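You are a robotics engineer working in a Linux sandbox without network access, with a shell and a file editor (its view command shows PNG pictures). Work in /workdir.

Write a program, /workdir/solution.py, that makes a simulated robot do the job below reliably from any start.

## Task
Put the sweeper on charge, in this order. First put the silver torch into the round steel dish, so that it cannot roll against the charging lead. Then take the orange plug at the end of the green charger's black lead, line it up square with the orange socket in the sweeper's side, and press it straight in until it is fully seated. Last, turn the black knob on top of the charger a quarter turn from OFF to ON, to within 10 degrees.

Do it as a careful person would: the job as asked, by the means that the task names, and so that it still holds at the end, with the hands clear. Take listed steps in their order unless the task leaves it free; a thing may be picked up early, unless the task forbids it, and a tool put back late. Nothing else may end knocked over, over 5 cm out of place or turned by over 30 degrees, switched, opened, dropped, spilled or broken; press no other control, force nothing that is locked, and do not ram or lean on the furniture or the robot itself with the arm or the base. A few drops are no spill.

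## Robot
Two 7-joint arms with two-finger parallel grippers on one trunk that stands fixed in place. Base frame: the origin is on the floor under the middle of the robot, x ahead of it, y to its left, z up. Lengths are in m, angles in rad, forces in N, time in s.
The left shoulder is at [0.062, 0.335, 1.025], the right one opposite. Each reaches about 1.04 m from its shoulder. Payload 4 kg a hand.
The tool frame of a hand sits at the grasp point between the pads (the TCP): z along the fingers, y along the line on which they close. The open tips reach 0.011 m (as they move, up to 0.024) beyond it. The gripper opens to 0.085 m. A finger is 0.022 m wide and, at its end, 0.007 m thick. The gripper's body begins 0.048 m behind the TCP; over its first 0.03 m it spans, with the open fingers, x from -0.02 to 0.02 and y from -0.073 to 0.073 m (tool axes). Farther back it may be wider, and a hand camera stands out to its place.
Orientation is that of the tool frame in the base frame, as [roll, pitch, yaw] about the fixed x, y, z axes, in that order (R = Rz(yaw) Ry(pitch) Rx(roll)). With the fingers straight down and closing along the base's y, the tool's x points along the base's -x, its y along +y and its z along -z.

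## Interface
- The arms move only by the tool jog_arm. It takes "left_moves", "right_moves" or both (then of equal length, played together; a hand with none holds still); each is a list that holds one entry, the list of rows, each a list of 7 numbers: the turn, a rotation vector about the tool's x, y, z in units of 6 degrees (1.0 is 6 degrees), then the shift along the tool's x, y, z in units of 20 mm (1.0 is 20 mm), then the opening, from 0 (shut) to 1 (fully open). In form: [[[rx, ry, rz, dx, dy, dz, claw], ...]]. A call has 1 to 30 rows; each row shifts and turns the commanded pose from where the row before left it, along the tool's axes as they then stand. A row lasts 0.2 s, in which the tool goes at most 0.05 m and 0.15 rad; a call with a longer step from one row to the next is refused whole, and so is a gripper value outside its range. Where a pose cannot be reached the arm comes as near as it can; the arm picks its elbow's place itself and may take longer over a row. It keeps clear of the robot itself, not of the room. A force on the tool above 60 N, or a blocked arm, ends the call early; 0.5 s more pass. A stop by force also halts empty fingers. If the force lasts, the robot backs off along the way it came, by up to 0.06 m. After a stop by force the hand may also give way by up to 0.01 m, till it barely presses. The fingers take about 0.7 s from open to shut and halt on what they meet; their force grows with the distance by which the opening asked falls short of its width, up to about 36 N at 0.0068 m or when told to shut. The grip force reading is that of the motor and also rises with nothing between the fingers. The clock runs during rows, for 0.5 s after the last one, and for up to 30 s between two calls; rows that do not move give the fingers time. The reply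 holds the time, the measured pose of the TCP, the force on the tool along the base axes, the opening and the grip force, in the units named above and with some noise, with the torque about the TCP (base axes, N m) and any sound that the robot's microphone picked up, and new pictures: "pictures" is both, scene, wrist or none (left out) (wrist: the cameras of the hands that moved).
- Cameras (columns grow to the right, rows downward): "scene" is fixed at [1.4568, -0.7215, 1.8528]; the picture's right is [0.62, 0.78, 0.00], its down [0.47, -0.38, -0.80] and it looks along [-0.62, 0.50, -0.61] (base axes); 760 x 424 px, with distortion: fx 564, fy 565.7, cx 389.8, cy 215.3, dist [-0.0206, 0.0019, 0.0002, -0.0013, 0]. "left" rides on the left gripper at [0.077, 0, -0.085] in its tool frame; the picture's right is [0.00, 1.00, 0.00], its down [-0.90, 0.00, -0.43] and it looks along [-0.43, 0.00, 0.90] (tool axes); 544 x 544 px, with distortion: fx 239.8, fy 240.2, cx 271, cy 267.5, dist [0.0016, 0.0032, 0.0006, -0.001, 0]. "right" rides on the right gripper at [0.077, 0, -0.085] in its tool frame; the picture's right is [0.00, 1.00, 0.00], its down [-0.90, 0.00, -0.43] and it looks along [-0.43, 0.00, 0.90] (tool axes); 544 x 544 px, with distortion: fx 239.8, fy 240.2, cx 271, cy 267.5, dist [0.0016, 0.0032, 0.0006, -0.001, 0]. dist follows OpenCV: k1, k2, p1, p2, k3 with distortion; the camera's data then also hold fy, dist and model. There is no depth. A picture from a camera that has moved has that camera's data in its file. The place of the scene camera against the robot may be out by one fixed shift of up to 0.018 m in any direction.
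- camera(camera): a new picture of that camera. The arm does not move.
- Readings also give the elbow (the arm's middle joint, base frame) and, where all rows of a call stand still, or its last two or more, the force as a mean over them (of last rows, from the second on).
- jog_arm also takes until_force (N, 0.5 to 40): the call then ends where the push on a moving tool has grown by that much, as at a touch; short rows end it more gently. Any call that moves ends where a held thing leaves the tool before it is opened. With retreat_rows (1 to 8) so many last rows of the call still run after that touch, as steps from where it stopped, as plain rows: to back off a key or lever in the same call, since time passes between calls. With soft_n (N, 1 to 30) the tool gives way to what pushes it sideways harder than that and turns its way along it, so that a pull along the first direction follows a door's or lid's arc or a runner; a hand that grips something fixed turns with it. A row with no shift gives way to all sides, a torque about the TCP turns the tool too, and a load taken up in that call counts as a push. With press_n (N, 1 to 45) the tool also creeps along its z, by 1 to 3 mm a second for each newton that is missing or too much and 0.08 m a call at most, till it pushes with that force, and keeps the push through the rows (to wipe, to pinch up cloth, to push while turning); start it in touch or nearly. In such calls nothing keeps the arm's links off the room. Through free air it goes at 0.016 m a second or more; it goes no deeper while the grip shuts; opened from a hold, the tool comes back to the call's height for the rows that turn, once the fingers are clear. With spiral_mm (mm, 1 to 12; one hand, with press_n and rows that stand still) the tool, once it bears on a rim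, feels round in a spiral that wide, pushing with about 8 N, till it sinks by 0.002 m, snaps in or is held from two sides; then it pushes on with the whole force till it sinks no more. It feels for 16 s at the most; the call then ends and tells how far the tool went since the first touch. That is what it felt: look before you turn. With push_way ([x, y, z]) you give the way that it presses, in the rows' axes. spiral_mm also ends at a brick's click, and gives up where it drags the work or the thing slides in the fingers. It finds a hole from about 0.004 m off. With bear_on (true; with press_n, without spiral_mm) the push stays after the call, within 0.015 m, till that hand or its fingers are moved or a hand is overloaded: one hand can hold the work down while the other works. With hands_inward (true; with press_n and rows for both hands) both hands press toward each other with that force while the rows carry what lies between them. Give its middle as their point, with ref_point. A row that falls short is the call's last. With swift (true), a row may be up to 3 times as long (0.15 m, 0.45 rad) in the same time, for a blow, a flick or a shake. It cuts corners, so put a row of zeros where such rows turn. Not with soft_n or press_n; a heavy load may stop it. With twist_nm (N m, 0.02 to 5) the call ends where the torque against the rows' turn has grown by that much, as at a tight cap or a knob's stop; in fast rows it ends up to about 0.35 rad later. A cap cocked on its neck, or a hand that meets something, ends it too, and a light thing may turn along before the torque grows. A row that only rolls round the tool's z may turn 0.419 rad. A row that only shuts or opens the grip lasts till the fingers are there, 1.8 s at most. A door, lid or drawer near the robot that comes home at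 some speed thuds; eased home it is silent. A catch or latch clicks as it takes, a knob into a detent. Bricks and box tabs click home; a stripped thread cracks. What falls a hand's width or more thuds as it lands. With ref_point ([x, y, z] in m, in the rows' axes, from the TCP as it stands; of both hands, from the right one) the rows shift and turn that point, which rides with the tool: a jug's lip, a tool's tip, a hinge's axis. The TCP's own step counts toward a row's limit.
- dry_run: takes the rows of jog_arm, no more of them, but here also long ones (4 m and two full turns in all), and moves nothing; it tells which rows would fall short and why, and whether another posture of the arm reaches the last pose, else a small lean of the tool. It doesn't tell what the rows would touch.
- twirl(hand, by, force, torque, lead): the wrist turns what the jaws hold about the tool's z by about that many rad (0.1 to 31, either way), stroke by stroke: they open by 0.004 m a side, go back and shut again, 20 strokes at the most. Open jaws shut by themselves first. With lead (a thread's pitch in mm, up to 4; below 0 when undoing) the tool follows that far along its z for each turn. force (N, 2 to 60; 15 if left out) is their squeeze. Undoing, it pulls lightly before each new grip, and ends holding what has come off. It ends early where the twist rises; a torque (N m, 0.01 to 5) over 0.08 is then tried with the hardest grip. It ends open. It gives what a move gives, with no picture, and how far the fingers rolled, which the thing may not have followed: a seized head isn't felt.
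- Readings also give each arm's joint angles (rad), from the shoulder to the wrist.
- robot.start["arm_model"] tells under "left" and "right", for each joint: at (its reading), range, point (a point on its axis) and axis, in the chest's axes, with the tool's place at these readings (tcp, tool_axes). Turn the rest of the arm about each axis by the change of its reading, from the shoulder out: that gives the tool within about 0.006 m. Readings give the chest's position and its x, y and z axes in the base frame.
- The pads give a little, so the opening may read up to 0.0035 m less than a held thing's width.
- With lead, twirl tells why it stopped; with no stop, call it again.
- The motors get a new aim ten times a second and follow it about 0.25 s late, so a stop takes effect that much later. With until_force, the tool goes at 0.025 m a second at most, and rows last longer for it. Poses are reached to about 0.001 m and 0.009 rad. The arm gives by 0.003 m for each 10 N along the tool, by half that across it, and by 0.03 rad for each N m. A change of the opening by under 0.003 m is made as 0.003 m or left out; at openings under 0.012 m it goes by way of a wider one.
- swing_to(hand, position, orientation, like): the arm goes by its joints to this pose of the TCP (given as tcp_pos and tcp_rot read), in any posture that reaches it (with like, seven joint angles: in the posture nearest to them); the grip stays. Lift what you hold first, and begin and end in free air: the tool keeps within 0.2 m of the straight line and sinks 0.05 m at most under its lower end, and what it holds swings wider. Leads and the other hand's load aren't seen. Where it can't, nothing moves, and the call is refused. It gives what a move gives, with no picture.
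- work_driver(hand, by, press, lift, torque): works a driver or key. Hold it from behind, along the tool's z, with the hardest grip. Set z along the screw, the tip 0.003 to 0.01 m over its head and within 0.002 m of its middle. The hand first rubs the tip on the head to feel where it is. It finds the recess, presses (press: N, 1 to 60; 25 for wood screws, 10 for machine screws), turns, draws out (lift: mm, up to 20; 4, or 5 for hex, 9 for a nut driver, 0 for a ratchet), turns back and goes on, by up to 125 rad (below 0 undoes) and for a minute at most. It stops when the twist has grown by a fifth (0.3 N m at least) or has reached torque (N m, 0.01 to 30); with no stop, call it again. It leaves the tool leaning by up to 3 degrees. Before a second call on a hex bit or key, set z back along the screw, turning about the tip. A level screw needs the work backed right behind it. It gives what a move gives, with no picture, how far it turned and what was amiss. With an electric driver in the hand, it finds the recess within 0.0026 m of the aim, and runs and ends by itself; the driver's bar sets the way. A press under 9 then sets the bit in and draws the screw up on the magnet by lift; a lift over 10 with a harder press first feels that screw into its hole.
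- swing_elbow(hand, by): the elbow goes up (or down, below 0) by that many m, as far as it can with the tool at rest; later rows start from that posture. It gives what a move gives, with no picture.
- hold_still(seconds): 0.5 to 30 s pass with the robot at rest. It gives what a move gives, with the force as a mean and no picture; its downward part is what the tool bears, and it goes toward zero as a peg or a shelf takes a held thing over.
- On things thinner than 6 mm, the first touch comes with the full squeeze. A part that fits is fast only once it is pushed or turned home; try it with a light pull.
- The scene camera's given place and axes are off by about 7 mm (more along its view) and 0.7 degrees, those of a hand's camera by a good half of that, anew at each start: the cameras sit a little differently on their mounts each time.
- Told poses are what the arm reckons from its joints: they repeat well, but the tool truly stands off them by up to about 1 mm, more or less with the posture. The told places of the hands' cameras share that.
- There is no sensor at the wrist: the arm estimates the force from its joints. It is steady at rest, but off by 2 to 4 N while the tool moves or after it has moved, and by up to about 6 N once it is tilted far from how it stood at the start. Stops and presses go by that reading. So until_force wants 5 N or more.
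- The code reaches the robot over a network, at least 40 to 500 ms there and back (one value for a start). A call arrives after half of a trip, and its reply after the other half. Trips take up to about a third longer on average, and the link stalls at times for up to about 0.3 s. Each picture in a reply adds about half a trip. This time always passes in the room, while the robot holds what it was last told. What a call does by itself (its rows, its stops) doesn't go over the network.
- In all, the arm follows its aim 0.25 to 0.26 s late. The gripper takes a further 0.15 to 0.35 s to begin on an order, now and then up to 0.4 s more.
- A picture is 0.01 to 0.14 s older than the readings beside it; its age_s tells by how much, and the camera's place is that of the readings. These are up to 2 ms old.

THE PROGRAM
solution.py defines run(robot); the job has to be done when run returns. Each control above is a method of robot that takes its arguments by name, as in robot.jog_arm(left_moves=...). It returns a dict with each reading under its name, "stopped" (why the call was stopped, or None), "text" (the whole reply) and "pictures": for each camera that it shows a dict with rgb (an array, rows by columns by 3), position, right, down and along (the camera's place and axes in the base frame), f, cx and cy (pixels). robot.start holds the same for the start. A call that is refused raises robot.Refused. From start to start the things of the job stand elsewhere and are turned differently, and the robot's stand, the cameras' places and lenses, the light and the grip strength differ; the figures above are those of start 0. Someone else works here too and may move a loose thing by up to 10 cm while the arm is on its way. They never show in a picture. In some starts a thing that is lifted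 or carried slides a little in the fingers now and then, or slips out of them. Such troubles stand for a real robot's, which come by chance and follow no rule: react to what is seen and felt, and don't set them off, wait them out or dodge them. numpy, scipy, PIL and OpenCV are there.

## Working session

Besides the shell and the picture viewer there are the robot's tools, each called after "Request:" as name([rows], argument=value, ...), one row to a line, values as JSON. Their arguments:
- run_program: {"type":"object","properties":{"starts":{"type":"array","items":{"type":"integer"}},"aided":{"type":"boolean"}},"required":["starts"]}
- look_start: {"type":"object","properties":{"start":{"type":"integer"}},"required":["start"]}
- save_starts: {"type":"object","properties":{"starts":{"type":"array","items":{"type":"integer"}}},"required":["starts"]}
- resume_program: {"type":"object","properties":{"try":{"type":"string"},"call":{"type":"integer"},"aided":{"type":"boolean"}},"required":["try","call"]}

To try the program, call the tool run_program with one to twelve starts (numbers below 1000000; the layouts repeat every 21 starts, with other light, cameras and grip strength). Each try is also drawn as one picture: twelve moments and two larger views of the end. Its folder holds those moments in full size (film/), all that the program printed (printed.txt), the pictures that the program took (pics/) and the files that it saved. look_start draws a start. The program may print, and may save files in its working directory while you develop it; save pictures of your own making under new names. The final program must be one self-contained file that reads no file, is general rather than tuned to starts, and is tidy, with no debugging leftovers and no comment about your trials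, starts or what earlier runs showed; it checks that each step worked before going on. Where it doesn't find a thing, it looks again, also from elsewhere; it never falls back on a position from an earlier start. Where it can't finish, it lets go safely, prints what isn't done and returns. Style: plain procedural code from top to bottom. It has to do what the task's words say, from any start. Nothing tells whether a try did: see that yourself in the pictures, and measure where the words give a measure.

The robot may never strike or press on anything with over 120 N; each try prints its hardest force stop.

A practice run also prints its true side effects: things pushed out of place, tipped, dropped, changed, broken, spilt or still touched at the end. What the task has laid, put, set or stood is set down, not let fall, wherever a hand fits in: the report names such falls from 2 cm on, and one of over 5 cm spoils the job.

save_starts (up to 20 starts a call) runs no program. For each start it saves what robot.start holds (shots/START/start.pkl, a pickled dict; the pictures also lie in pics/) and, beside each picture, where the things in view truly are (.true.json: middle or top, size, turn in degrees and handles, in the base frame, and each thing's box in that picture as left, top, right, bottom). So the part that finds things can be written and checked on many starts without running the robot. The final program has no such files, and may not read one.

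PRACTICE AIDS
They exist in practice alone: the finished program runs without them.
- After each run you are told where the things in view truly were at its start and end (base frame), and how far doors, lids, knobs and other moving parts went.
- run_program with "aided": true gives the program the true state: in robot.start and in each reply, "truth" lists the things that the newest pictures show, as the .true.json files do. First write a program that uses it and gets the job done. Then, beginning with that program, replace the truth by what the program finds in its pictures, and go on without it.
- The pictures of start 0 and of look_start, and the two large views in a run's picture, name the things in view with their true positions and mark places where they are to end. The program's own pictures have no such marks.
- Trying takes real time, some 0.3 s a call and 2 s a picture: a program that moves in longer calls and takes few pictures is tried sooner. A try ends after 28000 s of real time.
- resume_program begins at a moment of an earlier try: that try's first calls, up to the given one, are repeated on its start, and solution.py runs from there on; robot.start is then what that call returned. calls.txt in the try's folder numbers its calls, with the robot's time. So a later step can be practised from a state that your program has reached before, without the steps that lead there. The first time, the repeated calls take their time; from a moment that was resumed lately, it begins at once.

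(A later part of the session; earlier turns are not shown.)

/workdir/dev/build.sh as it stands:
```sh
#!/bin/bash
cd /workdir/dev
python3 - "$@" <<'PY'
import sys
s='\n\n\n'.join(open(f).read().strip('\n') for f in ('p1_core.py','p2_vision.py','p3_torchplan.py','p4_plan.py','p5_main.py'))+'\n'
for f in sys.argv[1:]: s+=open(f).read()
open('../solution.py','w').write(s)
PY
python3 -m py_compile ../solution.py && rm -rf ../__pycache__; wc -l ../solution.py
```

```bash
cd /workdir; cat dev/p3_torchplan.py dev/p4_plan.py
```

```text
# ---------------------------------------------------------------- planning for the torch

def grip_pose(middle, axis, spot, lean, bite, flip, roll):
    """The tool's pose on a rod: `spot` along its axis, leaning toward its front, rolled round it.

    The pads reach `bite` past the axis; `flip` tells toward which end the camera stands.
    """
    spot, lean, bite, flip, roll = (np.asarray(x, float)[..., None] for x in (spot, lean, bite, flip, roll))
    side = unit(np.cross(UP, axis))
    above = np.cos(roll) * np.cross(axis, side) + np.sin(roll) * side
    height = 0.0232 * np.cos(lean) + 0.011 * np.abs(np.sin(lean)) - bite
    rot = tool_axes(np.sin(lean) * axis - np.cos(lean) * above, flip * (np.cos(lean) * axis + np.sin(lean) * above))
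    return middle + spot * axis + height * above, rot


def drawn_in(hand, place, rot):
    """The pose, shifted on the level toward the shoulder where the arm would be too straight."""
    out = place - WRIST_TO_TCP * rot[..., 2] - now["arms"][hand]["point"][1]
    room = np.sqrt(np.maximum(0.718 ** 2 - out[..., 2:] ** 2, 0.01))
    return place - unit(out * [1, 1, 0]) * np.maximum(np.linalg.norm(out[..., :2], axis=-1, keepdims=True) - room, 0), rot


def torch_on_bench(x, y, angle):
    """Middle and axis (toward the head) of a torch that lies on the bench."""
    x, y, angle = np.broadcast_arrays(x, y, angle)
    return np.stack([x, y, np.full(x.shape, BENCH_Z + 0.019)], -1), unit(level(angle) + 0.06 * UP)


def torch_in_dish(angle):
    """The torch is longer than the dish: its head lies on the floor, its tail on the rim."""
    slope, ahead = 0.185, level(angle)
    axis = np.cos(slope) * ahead - np.sin(slope) * UP
    edge = now["dish"] + 0.05 * ahead + (DISH_FLOOR_Z - DISH_RIM_Z) * UP
    return edge + TORCH[-1, 1] * (np.sin(slope) * ahead + np.cos(slope) * UP) - TORCH[-1, 0] * axis, axis


def torch_aloft(middle, axis, lean, clear):
    """The torch above a goal, all of it over the height `clear`, sloping as suits the hand's reach."""
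    axis = np.where(np.asarray(lean)[..., None] > 0, level(bearing(axis)), axis)
    height = clear + TORCH[-1, 1] + TORCH[-1, 0] * np.maximum(-axis[..., 2:], 0)
    return middle * [1, 1, 0] + height * UP, axis


def torch_grips():
    """Ways to hold the torch (spot, lean, bite, flip) in which neither end meets the palm, and their worth."""
    leans = np.radians([-48, -40, -30, -15, 0, 15, 30, 40, 48, 53, 58])
    grips = np.column_stack(combinations([-0.05, -0.03, -0.012, 0.006], leans, [0.0105, 0.0065], [-1, 1]))
    spot, lean, bite, flip = grips.T
    fits = ((np.abs(lean) < 0.85) | (spot < -0.04)) & (flip * lean > -0.3)
    worth = -6 * np.abs(spot - 0.01) - 0.25 * np.abs(lean) - 80 * (0.0105 - bite)
    return grips[fits], worth[fits]


def rate_grips(hand, middles, axes, grips, rolls, things, clear=None):
    """For each pose of the torch and each grip: the best rating over the rolls, and that roll."""
    i, j, roll = combinations(np.arange(len(middles)), np.arange(len(grips)), rolls)
    ease = ease_of_pose(hand, *grip_pose(middles[i], axes[i], *grips[j].T, roll), 0.046, things)
    if clear:
        above = grip_pose(*torch_aloft(middles[i], axes[i], grips[j, 1], clear), *grips[j].T, roll)
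        ease = np.minimum(ease, ease_of_pose(hand, *above, 0.03, things))
    rating = np.where(ease > 0, ease - 0.5 * np.abs(roll), -9).reshape(len(middles), len(grips), len(rolls))
    return rating.max(2), np.array(rolls)[rating.argmax(2)]


def pick_legs(hand, place, rot, width):
    """From the look at a thing down to the grip."""
    return [(*drawn_in(hand, place - 0.09 * rot[..., 2] + 0.035 * UP, rot), width),
            (*drawn_in(hand, place - 0.03 * rot[..., 2] + 0.015 * UP, rot), width), (place, rot, width)]


def take_legs(hand, torch, grip, skew, roll, into_dish):
    """Down to the torch and up with it. One that lies a little askew is turned square as the fingers shut."""
    axis = turn(np.multiply.outer(skew, UP)) @ torch[1]
    place, rot = grip_pose(torch[0] + grip[0][..., None] * (torch[1] - axis), axis, *grip, roll)
    return pick_legs(hand, place, rot, 0.046) + [(*drawn_in(hand, place + (0.056 if into_dish else 0.02) * UP, rot), 0.03)]


def lay_legs(hand, grip, goal, roll, into_dish):
    """With the torch in hand: over to the goal, down, and away with open fingers."""
    end, rot = grip_pose(*goal, *grip, roll)
    if into_dish:
        over = grip_pose(*torch_aloft(*goal, grip[1], DISH_RIM_Z + 0.012), *grip, roll)
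    else:
        over = drawn_in(hand, end + 0.02 * UP, rot)
    return [(*over, 0.03), (end + 0.006 * UP, rot, 0.03), (end, rot, 0.044),
            (*drawn_in(hand, end - 0.07 * rot[..., 2] + 0.02 * UP, rot), 0.044)]


def rate_laying(hand, goals, grips, things, into_dish):
    if into_dish:
        return rate_grips(hand, *goals, grips, [0, -0.3, 0.3, -0.55, 0.55, -0.8, 0.8], things, DISH_RIM_Z + 0.012)
    return rate_grips(hand, *goals, grips, [0, -0.15, 0.15, -0.3, 0.3], things)


def plan_carry(hand, torch, goals, goal_worth, into_dish):
    """The best way for one hand to take the torch and lay it in one of the goal poses."""
    things = obstacles(hand, without=("torch",))
    grips, worth = torch_grips()
    skews = np.array([0, -0.15, 0.15, -0.3, 0.3])
    axes = turn(skews[:, None] * UP) @ torch[1]
    take, take_roll = np.empty((2, len(skews), len(grips)))
    for spot in np.unique(grips[:, 0]):
        at = grips[:, 0] == spot
        middles = torch[0] + spot * (torch[1] - axes)
        take[:, at], take_roll[:, at] = rate_laying(hand, (middles, axes), grips[at], things, False)
    take -= 2 * np.abs(skews)[:, None]
    usable = np.flatnonzero(take.max(0) > -5)
    if not len(usable):
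        return None
    skew, grips, worth = take.argmax(0)[usable], grips[usable], worth[usable]
    take, take_roll = take[skew, usable], take_roll[skew, usable]
    lay, lay_roll = rate_laying(hand, goals, grips, things, into_dish)
    extra = worth + (goal_worth - 0.1 * np.abs(wrapped(bearing(goals[1]) - bearing(torch[1]))))[:, None]
    rating = np.minimum(take, lay) + 0.3 * (take + lay) + extra
    i, j = np.unravel_index(np.argsort(-(rating + rng.uniform(0, 0.2, rating.shape)), None)[:40], rating.shape)
    i, j = i[np.minimum(take[j], lay[i, j]) > -5], j[np.minimum(take[j], lay[i, j]) > -5]
    if not len(i):
        return None
    legs = take_legs(hand, torch, grips[j].T, skews[skew[j]], take_roll[j], into_dish)
    legs += lay_legs(hand, grips[j].T, (goals[0][i], goals[1][i]), lay_roll[i, j], into_dish)
    extra = extra[i, j] - 0.5 * (np.abs(take_roll[j]) + np.abs(lay_roll[i, j])) - 2 * np.abs(skews[skew[j]])
    plan = best_course(hand, legs, extra, things)
    if plan:
        i, j = i[plan["index"]], j[plan["index"]]
        plan.update(grip=grips[j], skew=skews[skew[j]], roll=take_roll[j], lay_roll=lay_roll[i, j],
                    goal=(goals[0][i], goals[1][i]), into_dish=into_dish)
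    return plan


def best_of(plans):
    return max((plan for plan in plans if plan), key=lambda plan: plan["score"], default=None)


def dish_goals():
    return torch_in_dish(np.radians(np.arange(0, 360, 10)))


def plan_into_dish(torch):
    return best_of(plan_carry(hand, torch, dish_goals(), 0, True) for hand in HANDS)


def plan_turn_on_bench(torch, is_bare):
    """Lay the torch down on bare bench so that a hand can then bring it into the dish."""
    shifts = np.arange(-0.12, 0.121, 0.03)
    dx, dy, angle = combinations(shifts, shifts, np.radians(np.arange(0, 360, 15)))
    middles, axes = torch_on_bench(torch[0][0] + dx, torch[0][1] + dy, angle)
    spots = np.linspace(-0.07, 0.07, 6)[:, None]
    free = is_bare(middles[:, None] + spots * axes[:, None]).all(1)
    for share in (1, 0.66, 0.33):
        axis = level(bearing(torch[1]) + share * wrapped(angle - bearing(torch[1])))
        line = (torch[0] + share * (middles - torch[0]))[:, None] + spots * axis[:, None]
        free &= np.linalg.norm((line - now["dish"])[..., :2], axis=-1).min(1) > DISH_RADIUS + 0.02 + 0.025 * share
        free &= gaps(line + 0.03 * UP, 0.025, now["room"]["bench"][1:] + now["room"]["charger"]).min(1) > 0.02 * share
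    middles, axes = middles[free], axes[free]
    if not len(middles):
        return None
    grips, worth = torch_grips()
    goal_worth = np.full(len(middles), -9.0)
    for hand in HANDS:
        things, shoulder = obstacles(hand, without=("torch",)), now["arms"][hand]["point"][1]
        lay = rate_laying(hand, dish_goals(), grips, things, True)[0].max(0)
        good = lay > -5
        if good.any():
            take = rate_grips(hand, middles, axes, grips[good], [0], things)[0]
            ready = (np.minimum(take, lay[good]) + worth[good]).max(1)
            askew = np.abs(wrapped(bearing(axes) - bearing(middles - shoulder)))
            goal_worth = np.maximum(goal_worth, np.where(ready > -1, 2 * ready, -2 - askew))
    goal_worth -= 2 * np.linalg.norm(middles - torch[0], axis=1)
    return best_of(plan_carry(hand, torch, (middles, axes), goal_worth, False) for hand in HANDS)


# ---------------------------------------------------------------- planning for the plug and the knob

def plug_in_tool(lean):
    """Where the plug's middle and axis lie in the tool frame when it is held with this lean."""
    place, rot = grip_pose(np.zeros(3), level(0.0), -0.015, lean, 0.0135, 1, 0)
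    return np.einsum("...ji,...j->...i", rot, -place), rot[..., 0, :]


def over_socket(held, heading, gap):
    """The tool's pose that holds the plug nose down, `gap` over the socket, the fingers along `heading`."""
    middle, axis = held
    rot = tool_axes(-UP, level(heading)) @ np.swapaxes(tool_axes(axis, UP), -1, -2)
    return now["socket"] + (gap + PLUG[-1, 0]) * UP - np.einsum("...ij,...j->...i", rot, middle), rot


def plug_carry_legs(place, rot, held, heading):
    """From the grip up, round and over the socket.

    The hand has to turn over. The plug's tail passes on the bench's side, or the lead would wind round the wrist.
    """
    hover, goal = over_socket(held, heading, 0.04)
    short = turn_between(rot, goal)
    long = short - 2 * np.pi * unit(short)
    tails = [-np.einsum("...ij,...j->...i", turn(twist / 2) @ rot, held[1]) @ level(now["angle"]) for twist in (short, long)]
    twist = np.where((tails[1] - tails[0] > np.pi - np.linalg.norm(short, axis=-1))[..., None], long, short)
    lifted = place + 0.05 * UP
    edge = lifted + 0.45 * (hover - lifted) * [1, 1, 0] - 0.03 * level(now["angle"] + np.pi / 2) + 0.01 * UP
    return [(lifted, rot, 0.036), ((lifted + edge) / 2, turn(twist / 2) @ rot, 0.036), (edge, goal, 0.036), (hover, goal, 0.036)]


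def plan_plug():
    """Take the plug with the hand leaning toward its nose, so that it can stay clear of the sweeper's side."""
    lean, off_square = combinations(np.radians([36, 42, 48]), np.radians([-30, -15, 0, 15, 30, 45, 50, 55]))
    heading = now["angle"] + np.pi / 2 + off_square
    place, rot = grip_pose(*now["plug"], -0.015, lean, 0.0135, 1, 0 * lean)
    held = plug_in_tool(lean)
    seat, goal = over_socket(held, heading, -SEAT_DEPTH)
    inserting = plug_carry_legs(place, rot, held, heading) + [(seat, goal, 0.052), (seat - 0.09 * goal[:, :, 2], goal, 0.052)]
    worth = -0.5 * np.abs(off_square) - 0.5 * np.abs(lean - np.radians(42))
    plan = best_of(best_course(hand, pick_legs(hand, place, rot, 0.06) + inserting, worth,
                               obstacles(hand, without=("plug", "socket")), 32) for hand in HANDS)
    if plan:
        plan.update(lean=lean[plan["index"]], heading=heading[plan["index"]])
    return plan


def knob_pose(pointer, height):
    """Fingers down across the knob's ridge, their tips at this height over the charger's top."""
    rot = tool_axes(-UP, level(pointer))
    place = now["knob"] * [1, 1, 0] + (CHARGER_TOP_Z + height + finger_reach(0.009)) * UP
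    return np.broadcast_to(place, rot.shape[:-1]), rot


def knob_legs(pointer, goal, flip):
    return [(*knob_pose(pointer + flip, 0.06), 0.085), (*knob_pose(pointer + flip, 0.009), 0.03),
            (*knob_pose(goal + flip, 0.009), 0.03), (*knob_pose(goal + flip, 0.06), 0.085)]


def plan_knob(pointer, goal):
    """Turn the knob's pointer from one bearing to another, with the hand either way round."""
    flip = np.array([0, np.pi])
    legs = knob_legs(pointer, goal, flip)
    plan = best_of(best_course(hand, legs, np.zeros(2), obstacles(hand, without=("knob",)), 30) for hand in HANDS)
    if plan:
        plan["flip"] = flip[plan["index"]]
    return plan
```

```bash
cd /workdir; cat dev/p5_main.py
```

```text
# ---------------------------------------------------------------- looking round

def look_at(target, distance, side=None):
    """Take a hand's camera to a place over the target, if wished toward one side of it, and look."""
    heading, tilt, spin = combinations(np.radians(np.arange(0, 360, 30)), np.radians([5, 20, 35, 50]),
                                       np.radians(np.arange(0, 360, 45)))
    rot = tool_axes(-np.sin(tilt)[:, None] * level(heading) - np.cos(tilt)[:, None] * UP, level(spin))
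    place = target - rot @ ([0.077, 0, -0.085] + distance * unit([-0.15, 0, 1]))
    worth = -tilt if side is None else np.cos(heading - side) * np.sin(tilt) - 0.3 * tilt
    plans = []
    for hand in HANDS:
        things = obstacles(hand)
        ease = ease_of_pose(hand, place, rot, 0.085, things)
        some = np.argsort(-(ease + worth + rng.uniform(0, 0.1, len(ease))))[:30]
        plans.append(best_course(hand, [(place[some], rot[some], 0.085)], worth[some], things, 8))
    if not best_of(plans):
        raise Trouble("no hand can look there")
    return snap(begin(best_of(plans)))


def other_views(centre):
    """New pictures of a place, one after another, from more and more sides."""
    yield snap("scene")
    if "bench" in now["room"]:
        for side in (None, 0, 2.1, -2.1):
            try:
                yield look_at(centre, 0.32, side)
            except Trouble as trouble:
                print("Looking round: %s." % trouble)
        for hand in HANDS:
            park(hand)
    else:
        for hand in HANDS:
            for spin in (1.5, 3.0, 4.5):
                travel(hand, now["home"][hand] - np.sign(now["home"][hand][6]) * spin * np.eye(7)[6])
                yield snap(hand)
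            park(hand)
    yield snap("scene")


def spotted(name, views, centre, reach):
    """Look for a thing in these pictures and note where it is; tells whether it was there."""
    see, least = {"charger": (see_charger, 0.66), "socket": (see_socket, 0.6), "dish": (see_dish, 0.6),
                  "torch": (see_torch, 0.68), "plug": (see_plug, 0.6)}[name]
    sightings = [(see(view, centre, reach), view["camera"] in HANDS) for view in views]
    sightings = [(score + 0.15 * near, place, axis) for (score, place, axis), near in sightings if score > least]
    if not sightings:
        return False
    _, place, axis = max(sightings, key=lambda sighting: sighting[0])
    if name == "charger":
        note_charger(place, bearing(axis))
    elif name == "socket":
        note_socket(place)
    elif name == "dish":
        note_dish(place)
    else:
        note_lying(name, place, axis, TORCH if name == "torch" else PLUG)
    return True


def locate(name, views, centre, reach):
    """Find a thing in the pictures at hand, or else in new ones."""
    if not spotted(name, views, centre, reach):
        if not any(spotted(name, [view], centre, reach + 0.1) for view in other_views(centre)):
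            raise Trouble("the %s was not found" % name)


def survey():
    views = [as_view(camera, picture) for camera, picture in now["state"]["pictures"].items()]
    locate("charger", views, np.array([0.6, 0, BENCH_Z]), 0.6)
    corner, rot = now["knob"] * [1, 1, 0] + BENCH_Z * UP, turn(UP * now["angle"])
    locate("socket", views, corner + rot @ [-0.35, 0.5, 0], 0.22)
    for name in ("dish", "torch", "plug"):
        locate(name, views, corner + rot @ [0.15, 0.42, 0], 0.4)


# ---------------------------------------------------------------- taking and letting go

def has_moved(before, after):
    return np.linalg.norm(after[0] - before[0]) > 0.008 or after[1] @ before[1] < np.cos(0.1)


def holding(hand, name):
    low, high = {"torch": (0.022, 0.036), "plug": (0.02, 0.041)}.get(name, (0, 0))
    return now["width"][hand] == 0 and low < opening(hand) < high


def take(name, hand, legs_now, width, without):
    """Come down on a lying thing, looking anew on the way, and shut the fingers on it. Gives the poses to go on with."""
    for _ in range(4):
        if not spotted(name, [snap(hand)], now[name][0], 0.13):
            raise Trouble("the %s is not where it was" % name)
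        poses, before = checked(hand, legs_now(), without), now[name]
        set_fingers(hand, width)
        go(hand, poses[:2])
        if spotted(name, [snap(hand)], now[name][0], 0.13) and not has_moved(before, now[name]):
            near, grip, *onward = checked(hand, legs_now()[1:], without)
            go(hand, [near])
            if not glide(hand, [grip], 0.004, until_force=9):
                set_fingers(hand, 0)
                rest(hand, 3)
                if holding(hand, name):
                    now["trail"] = [pose(hand)]
                    return onward
                set_fingers(hand, width)
            go(hand, [near], 0.01)
        go(hand, poses[:1])
        set_fingers(hand, 0.085)
    raise Trouble("the %s could not be taken" % name)


def carry(hand, name, goal, step=0.015):
    stopped = glide(hand, [goal], step)
    if not holding(hand, name):
        raise Trouble("the %s slipped out of the fingers" % name)
    if stopped:
        raise Trouble("the hand was stopped with the %s (%s)" % (name, stopped))
    now["trail"].append(goal)


def back_off(hand):
    """Open the fingers and draw the hand back out of whatever it is near."""
    set_fingers(hand, max(0.05, opening(hand)))
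    place, rot = pose(hand)
    ways = unit(np.array([-rot[:, 2] + 0.3 * UP, -rot[:, 2], -rot[:, 2] + UP, UP]))
    legs = [(*drawn_in(hand, place + 0.08 * ways, np.tile(rot, (4, 1, 1))), 0.05)]
    ease, _ = rehearse(hand, np.tile(joints(hand), (4, 1)), legs, obstacles(hand, without=("torch", "plug", "knob")))
    glide(hand, [(legs[0][0][np.argmax(ease - 0.2 * np.arange(4))], rot)], 0.015, until_force=15)


def recover(hand, name, trouble):
    """After a mishap: set a thing that is still held down where it was taken, and get clear."""
    print("Trying again, since %s." % trouble)
    if holding(hand, name):
        glide(hand, now["trail"][:0:-1], 0.015)
        glide(hand, now["trail"][:1], 0.003, until_force=6)
    back_off(hand)


# ---------------------------------------------------------------- the torch

def bare_bench(views, torch):
    """A test that tells for places whether the pictures show free bench all round them."""
    around = np.vstack([np.zeros(3), 0.02 * level(np.arange(6) * np.pi / 3), 0.04 * level(np.arange(10) * np.pi / 5)])

    def is_bare(places):
        points = places[..., None, :] * [1, 1, 0] + around + BENCH_Z * UP
        wood = np.max([values_at(view["wood"], project(view, points)) for view in views], 0)
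        own = distance_to(rod(torch[0] - 0.085 * torch[1], torch[0] + 0.085 * torch[1], 0), points) < 0.05
        return np.all(((wood > 0.3) | own) & on_bench(points), -1)

    return is_bare


def torch_is_stowed():
    middle, axis = now["torch"]
    return all(np.linalg.norm((spot - now["dish"])[:2]) < DISH_RADIUS - 0.005 for spot in (middle, middle + TORCH[-1, 0] * axis))


def lay_torch(hand, plan):
    """Bring the torch over its goal, lower it till it bears, and let go."""
    if plan["into_dish"]:
        spotted("dish", [snap(hand)], now["dish"], 0.13)
    for _ in range(3):
        goals = dish_goals() if plan["into_dish"] else tuple(x[None] for x in plan["goal"])
        things, dish = obstacles(hand, without=("torch",)), now["dish"]
        rating, roll = (x[:, 0] for x in rate_laying(hand, goals, plan["grip"][None], things, plan["into_dish"]))
        worth = 0.3 * rating - 0.5 * np.abs(roll) - 0.3 * np.abs(wrapped(bearing(goals[1]) - bearing(plan["goal"][1])))
        grips = np.tile(plan["grip"], (len(roll), 1)).T
        best, (over, near, down, away) = best_from_here(hand, lay_legs(hand, grips, goals, roll, plan["into_dish"]), worth, things)
        carry(hand, "torch", over)
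        if plan["into_dish"]:
            spotted("dish", [snap(hand)], dish, 0.13)
        if np.linalg.norm(now["dish"] - dish) < 0.006:
            break
    if not glide(hand, [near], 0.004, until_force=7):
        glide(hand, [(down[0] - 0.006 * UP, down[1])], 0.0015, until_force=5)
    set_fingers(hand, 0.044)
    note_lying("torch", goals[0][best], goals[1][best], TORCH)
    go(hand, [away], 0.015)


def stow_torch():
    """Lay the torch in the dish. Where no hand can do that in one go, first turn it on the bench."""
    turned = False
    for _ in range(10):
        view = look_at((now["torch"][0] + now["dish"]) / 2, 0.32)
        locate("dish", [view], now["dish"], 0.13)
        locate("torch", [view], now["torch"][0], 0.2)
        if torch_is_stowed():
            return
        plan = plan_into_dish(now["torch"])
        if not plan or (plan["score"] < -0.6 and not turned):
            plan = plan_turn_on_bench(now["torch"], bare_bench([view, snap("scene")], now["torch"])) or plan
        if not plan:
            raise Trouble("no hand can take the torch")
        hand = plan["hand"]

        def legs_now():
            return take_legs(hand, now["torch"], plan["grip"], plan["skew"], plan["roll"], plan["into_dish"])

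        try:
            begin(plan)
            lifted, = take("torch", hand, legs_now, 0.046 if abs(plan["roll"]) > 0.1 else 0.056, ("torch",))
            carry(hand, "torch", lifted, 0.01)
            lay_torch(hand, plan)
            turned = not plan["into_dish"]
        except Trouble as trouble:
            recover(hand, "torch", trouble)
    raise Trouble("the torch does not lie in the dish")


# ---------------------------------------------------------------- the plug

def nose_offset(hand, held):
    """Where the tip of the plug's nose is, counted from the middle of the socket's rim."""
    place, rot = pose(hand)
    return place + rot @ (held[0] + PLUG[-1, 0] * held[1]) - now["socket"]


def line_up(hand, held, heading, heights):
    """Come down over the socket in steps, measuring plug and socket in the same pictures."""
    views = []
    for height in heights:
        goal, = checked(hand, [(*over_socket(held, heading, height), 0.036)], ("plug", "socket"))
        carry(hand, "plug", goal, 0.01)
        views.append(snap(hand))
        held = see_held_plug(views[-1], held)
        rim, share = measure_socket(views)
        if share < 0.5:
            raise Trouble("the socket was not seen under the plug")
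        note_socket(rim)
    return held


def enter_socket(hand, held, heading, aim):
    """Set the nose just over a place beside the socket's middle and lower it gently; tells whether it went in."""
    place, rot = over_socket(held, heading, 0.003)
    carry(hand, "plug", (place + aim, rot), 0.004)
    for _ in range(3):
        miss = (nose_offset(hand, held) - aim) * [1, 1, 0]
        if np.linalg.norm(miss) > 0.0005:
            nudge(hand, -miss, 0.002)
    nudge(hand, -0.013 * UP, 0.001, until_force=5)
    return nose_offset(hand, held)[2] < -0.005


def find_bore(hand, held, heading):
    """Bring the nose into the socket. Where it meets the rim, lift it, look again and try a little to one side."""
    held = line_up(hand, held, heading, (0.04, 0.025, 0.01))
    ahead, aside = level(heading), level(heading + np.pi / 2)
    for far, side in (0, 0), (0, 0), (2, 0), (-2, 0), (1, 1.5), (-1, -1.5), (1, -1.5), (-1, 1.5), (4, 0), (-4, 0):
        if enter_socket(hand, held, heading, 0.001 * (far * ahead + side * aside)):
            return held
        nudge(hand, 0.006 * UP, 0.003)
        held = line_up(hand, held, heading, (0.012,))
    raise Trouble("the plug did not go into the socket")


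def press_home(hand, held):
    """Press the plug straight down till it snaps in. Without that sound, try it with a light pull."""
    for push in (20, 32):
        nudge(hand, -(SEAT_DEPTH + nose_offset(hand, held)[2] + 0.0008 * push) * UP, 0.0015, until_force=push)
        if heard("snap", "click"):
            return
    if not nudge(hand, 0.008 * UP, 0.001, until_force=7):
        raise Trouble("the plug did not latch")
    nudge(hand, -0.012 * UP, 0.001, until_force=20)


def seat_plug(hand, held, heading):
    """Press the plug home, let go, and see from a step back that it is in to the full depth."""
    for _ in range(3):
        press_home(hand, held)
        set_fingers(hand, 0.052)
        place, rot = pose(hand)
        go(hand, [(place - 0.09 * rot[:, 2], rot)], 0.015)
        depth = see_plug_in_socket(snap(hand))
        if depth > SEAT_DEPTH - 0.0015:
            return
        if depth < 0.008:
            break
        glide(hand, [over_socket(held, heading, -depth)], 0.005, until_force=9)
        set_fingers(hand, 0)
        rest(hand, 3)
    raise Trouble("the plug did not stay in the socket")


def plug_in():
    for _ in range(6):
        plan = plan_plug()
        if not plan:
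            raise Trouble("no hand can take the plug")
        hand, lean, heading = plan["hand"], plan["lean"], plan["heading"]

        def legs_now():
            place, rot = grip_pose(*now["plug"], -0.015, lean, 0.0135, 1, 0)
            return pick_legs(hand, place, rot, 0.06) + plug_carry_legs(place, rot, plug_in_tool(lean), heading)

        try:
            begin(plan)
            held = plug_in_tool(lean)
            for goal in take("plug", hand, legs_now, 0.06, ("plug", "socket"))[:3]:
                carry(hand, "plug", goal)
                held = see_held_plug(snap(hand), held)
            seat_plug(hand, find_bore(hand, held, heading), heading)
            note_plugged_in()
            return
        except Trouble as trouble:
            recover(hand, "plug", trouble)
            locate("plug", [look_at(now["plug"][0], 0.32)], now["plug"][0], 0.25)
    raise Trouble("the plug is not in the socket")


# ---------------------------------------------------------------- the knob

def switch_on():
    """ON lies a quarter turn clockwise from OFF, where the pointer faces the label."""
    pointer = now["angle"] + np.pi
    for _ in range(5):
        plan = plan_knob(pointer, now["angle"] + np.pi / 2)
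        if not plan:
            raise Trouble("no hand can reach the knob")
        hand = plan["hand"]
        try:
            begin(plan)
            pointer, goal = see_pointer(snap(hand)), now["angle"] + np.pi / 2
            if abs(wrapped(pointer - goal)) > np.radians(5):
                over, grip, _, _ = checked(hand, knob_legs(pointer, goal, plan["flip"]), ("knob",))
                set_fingers(hand, 0.03)
                go(hand, [over])
                if glide(hand, [grip], 0.004, until_force=9):
                    raise Trouble("the fingers met the knob")
                set_fingers(hand, 0)
                rest(hand, 3)
                if not 0.006 < opening(hand) < 0.014:
                    raise Trouble("the fingers missed the knob's ridge")
                jog(hand, [(UP * wrapped(pointer - goal) / 24, np.zeros(3))] * 24, twist_nm=1.0)
                set_fingers(hand, 0.03)
                nudge(hand, 0.05 * UP, 0.015)
                set_fingers(hand, 0.085)
                pointer = see_pointer(snap(hand))
            if abs(wrapped(pointer - now["angle"] - np.pi / 2)) <= np.radians(5):
                return
        except Trouble as trouble:
            recover(hand, "knob", trouble)
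    raise Trouble("the knob does not point to ON")


def run(robot):
    start = robot.start
    now.clear()
    now.update(robot=robot, state=start, room={}, width=dict.fromkeys(HANDS, 0.085), backlit={}, mount_share={},
               mount=dict.fromkeys(("scene", *HANDS), np.zeros(3)),
               arms={hand: read_arm(start["arm_model"][hand], np.array(start["chest position"])) for hand in HANDS})
    now["home"] = {hand: joints(hand) for hand in HANDS}
    left_to_do = ["torch into the dish", "plug into the socket", "knob to ON"]
    try:
        survey()
        for step in (stow_torch, plug_in, switch_on):
            step()
            left_to_do.pop(0)
        print("The sweeper is on charge.")
    except Trouble as trouble:
        print("Not done: %s, since %s." % ("; ".join(left_to_do), trouble))
    for hand in HANDS:
        try:
            park(hand)
        except Trouble as trouble:
            print("The %s arm stays where it is, since %s." % (hand, trouble))
```

```bash
cd /workdir; dev/build.sh log.py
```

```text
1592 ../solution.py
```

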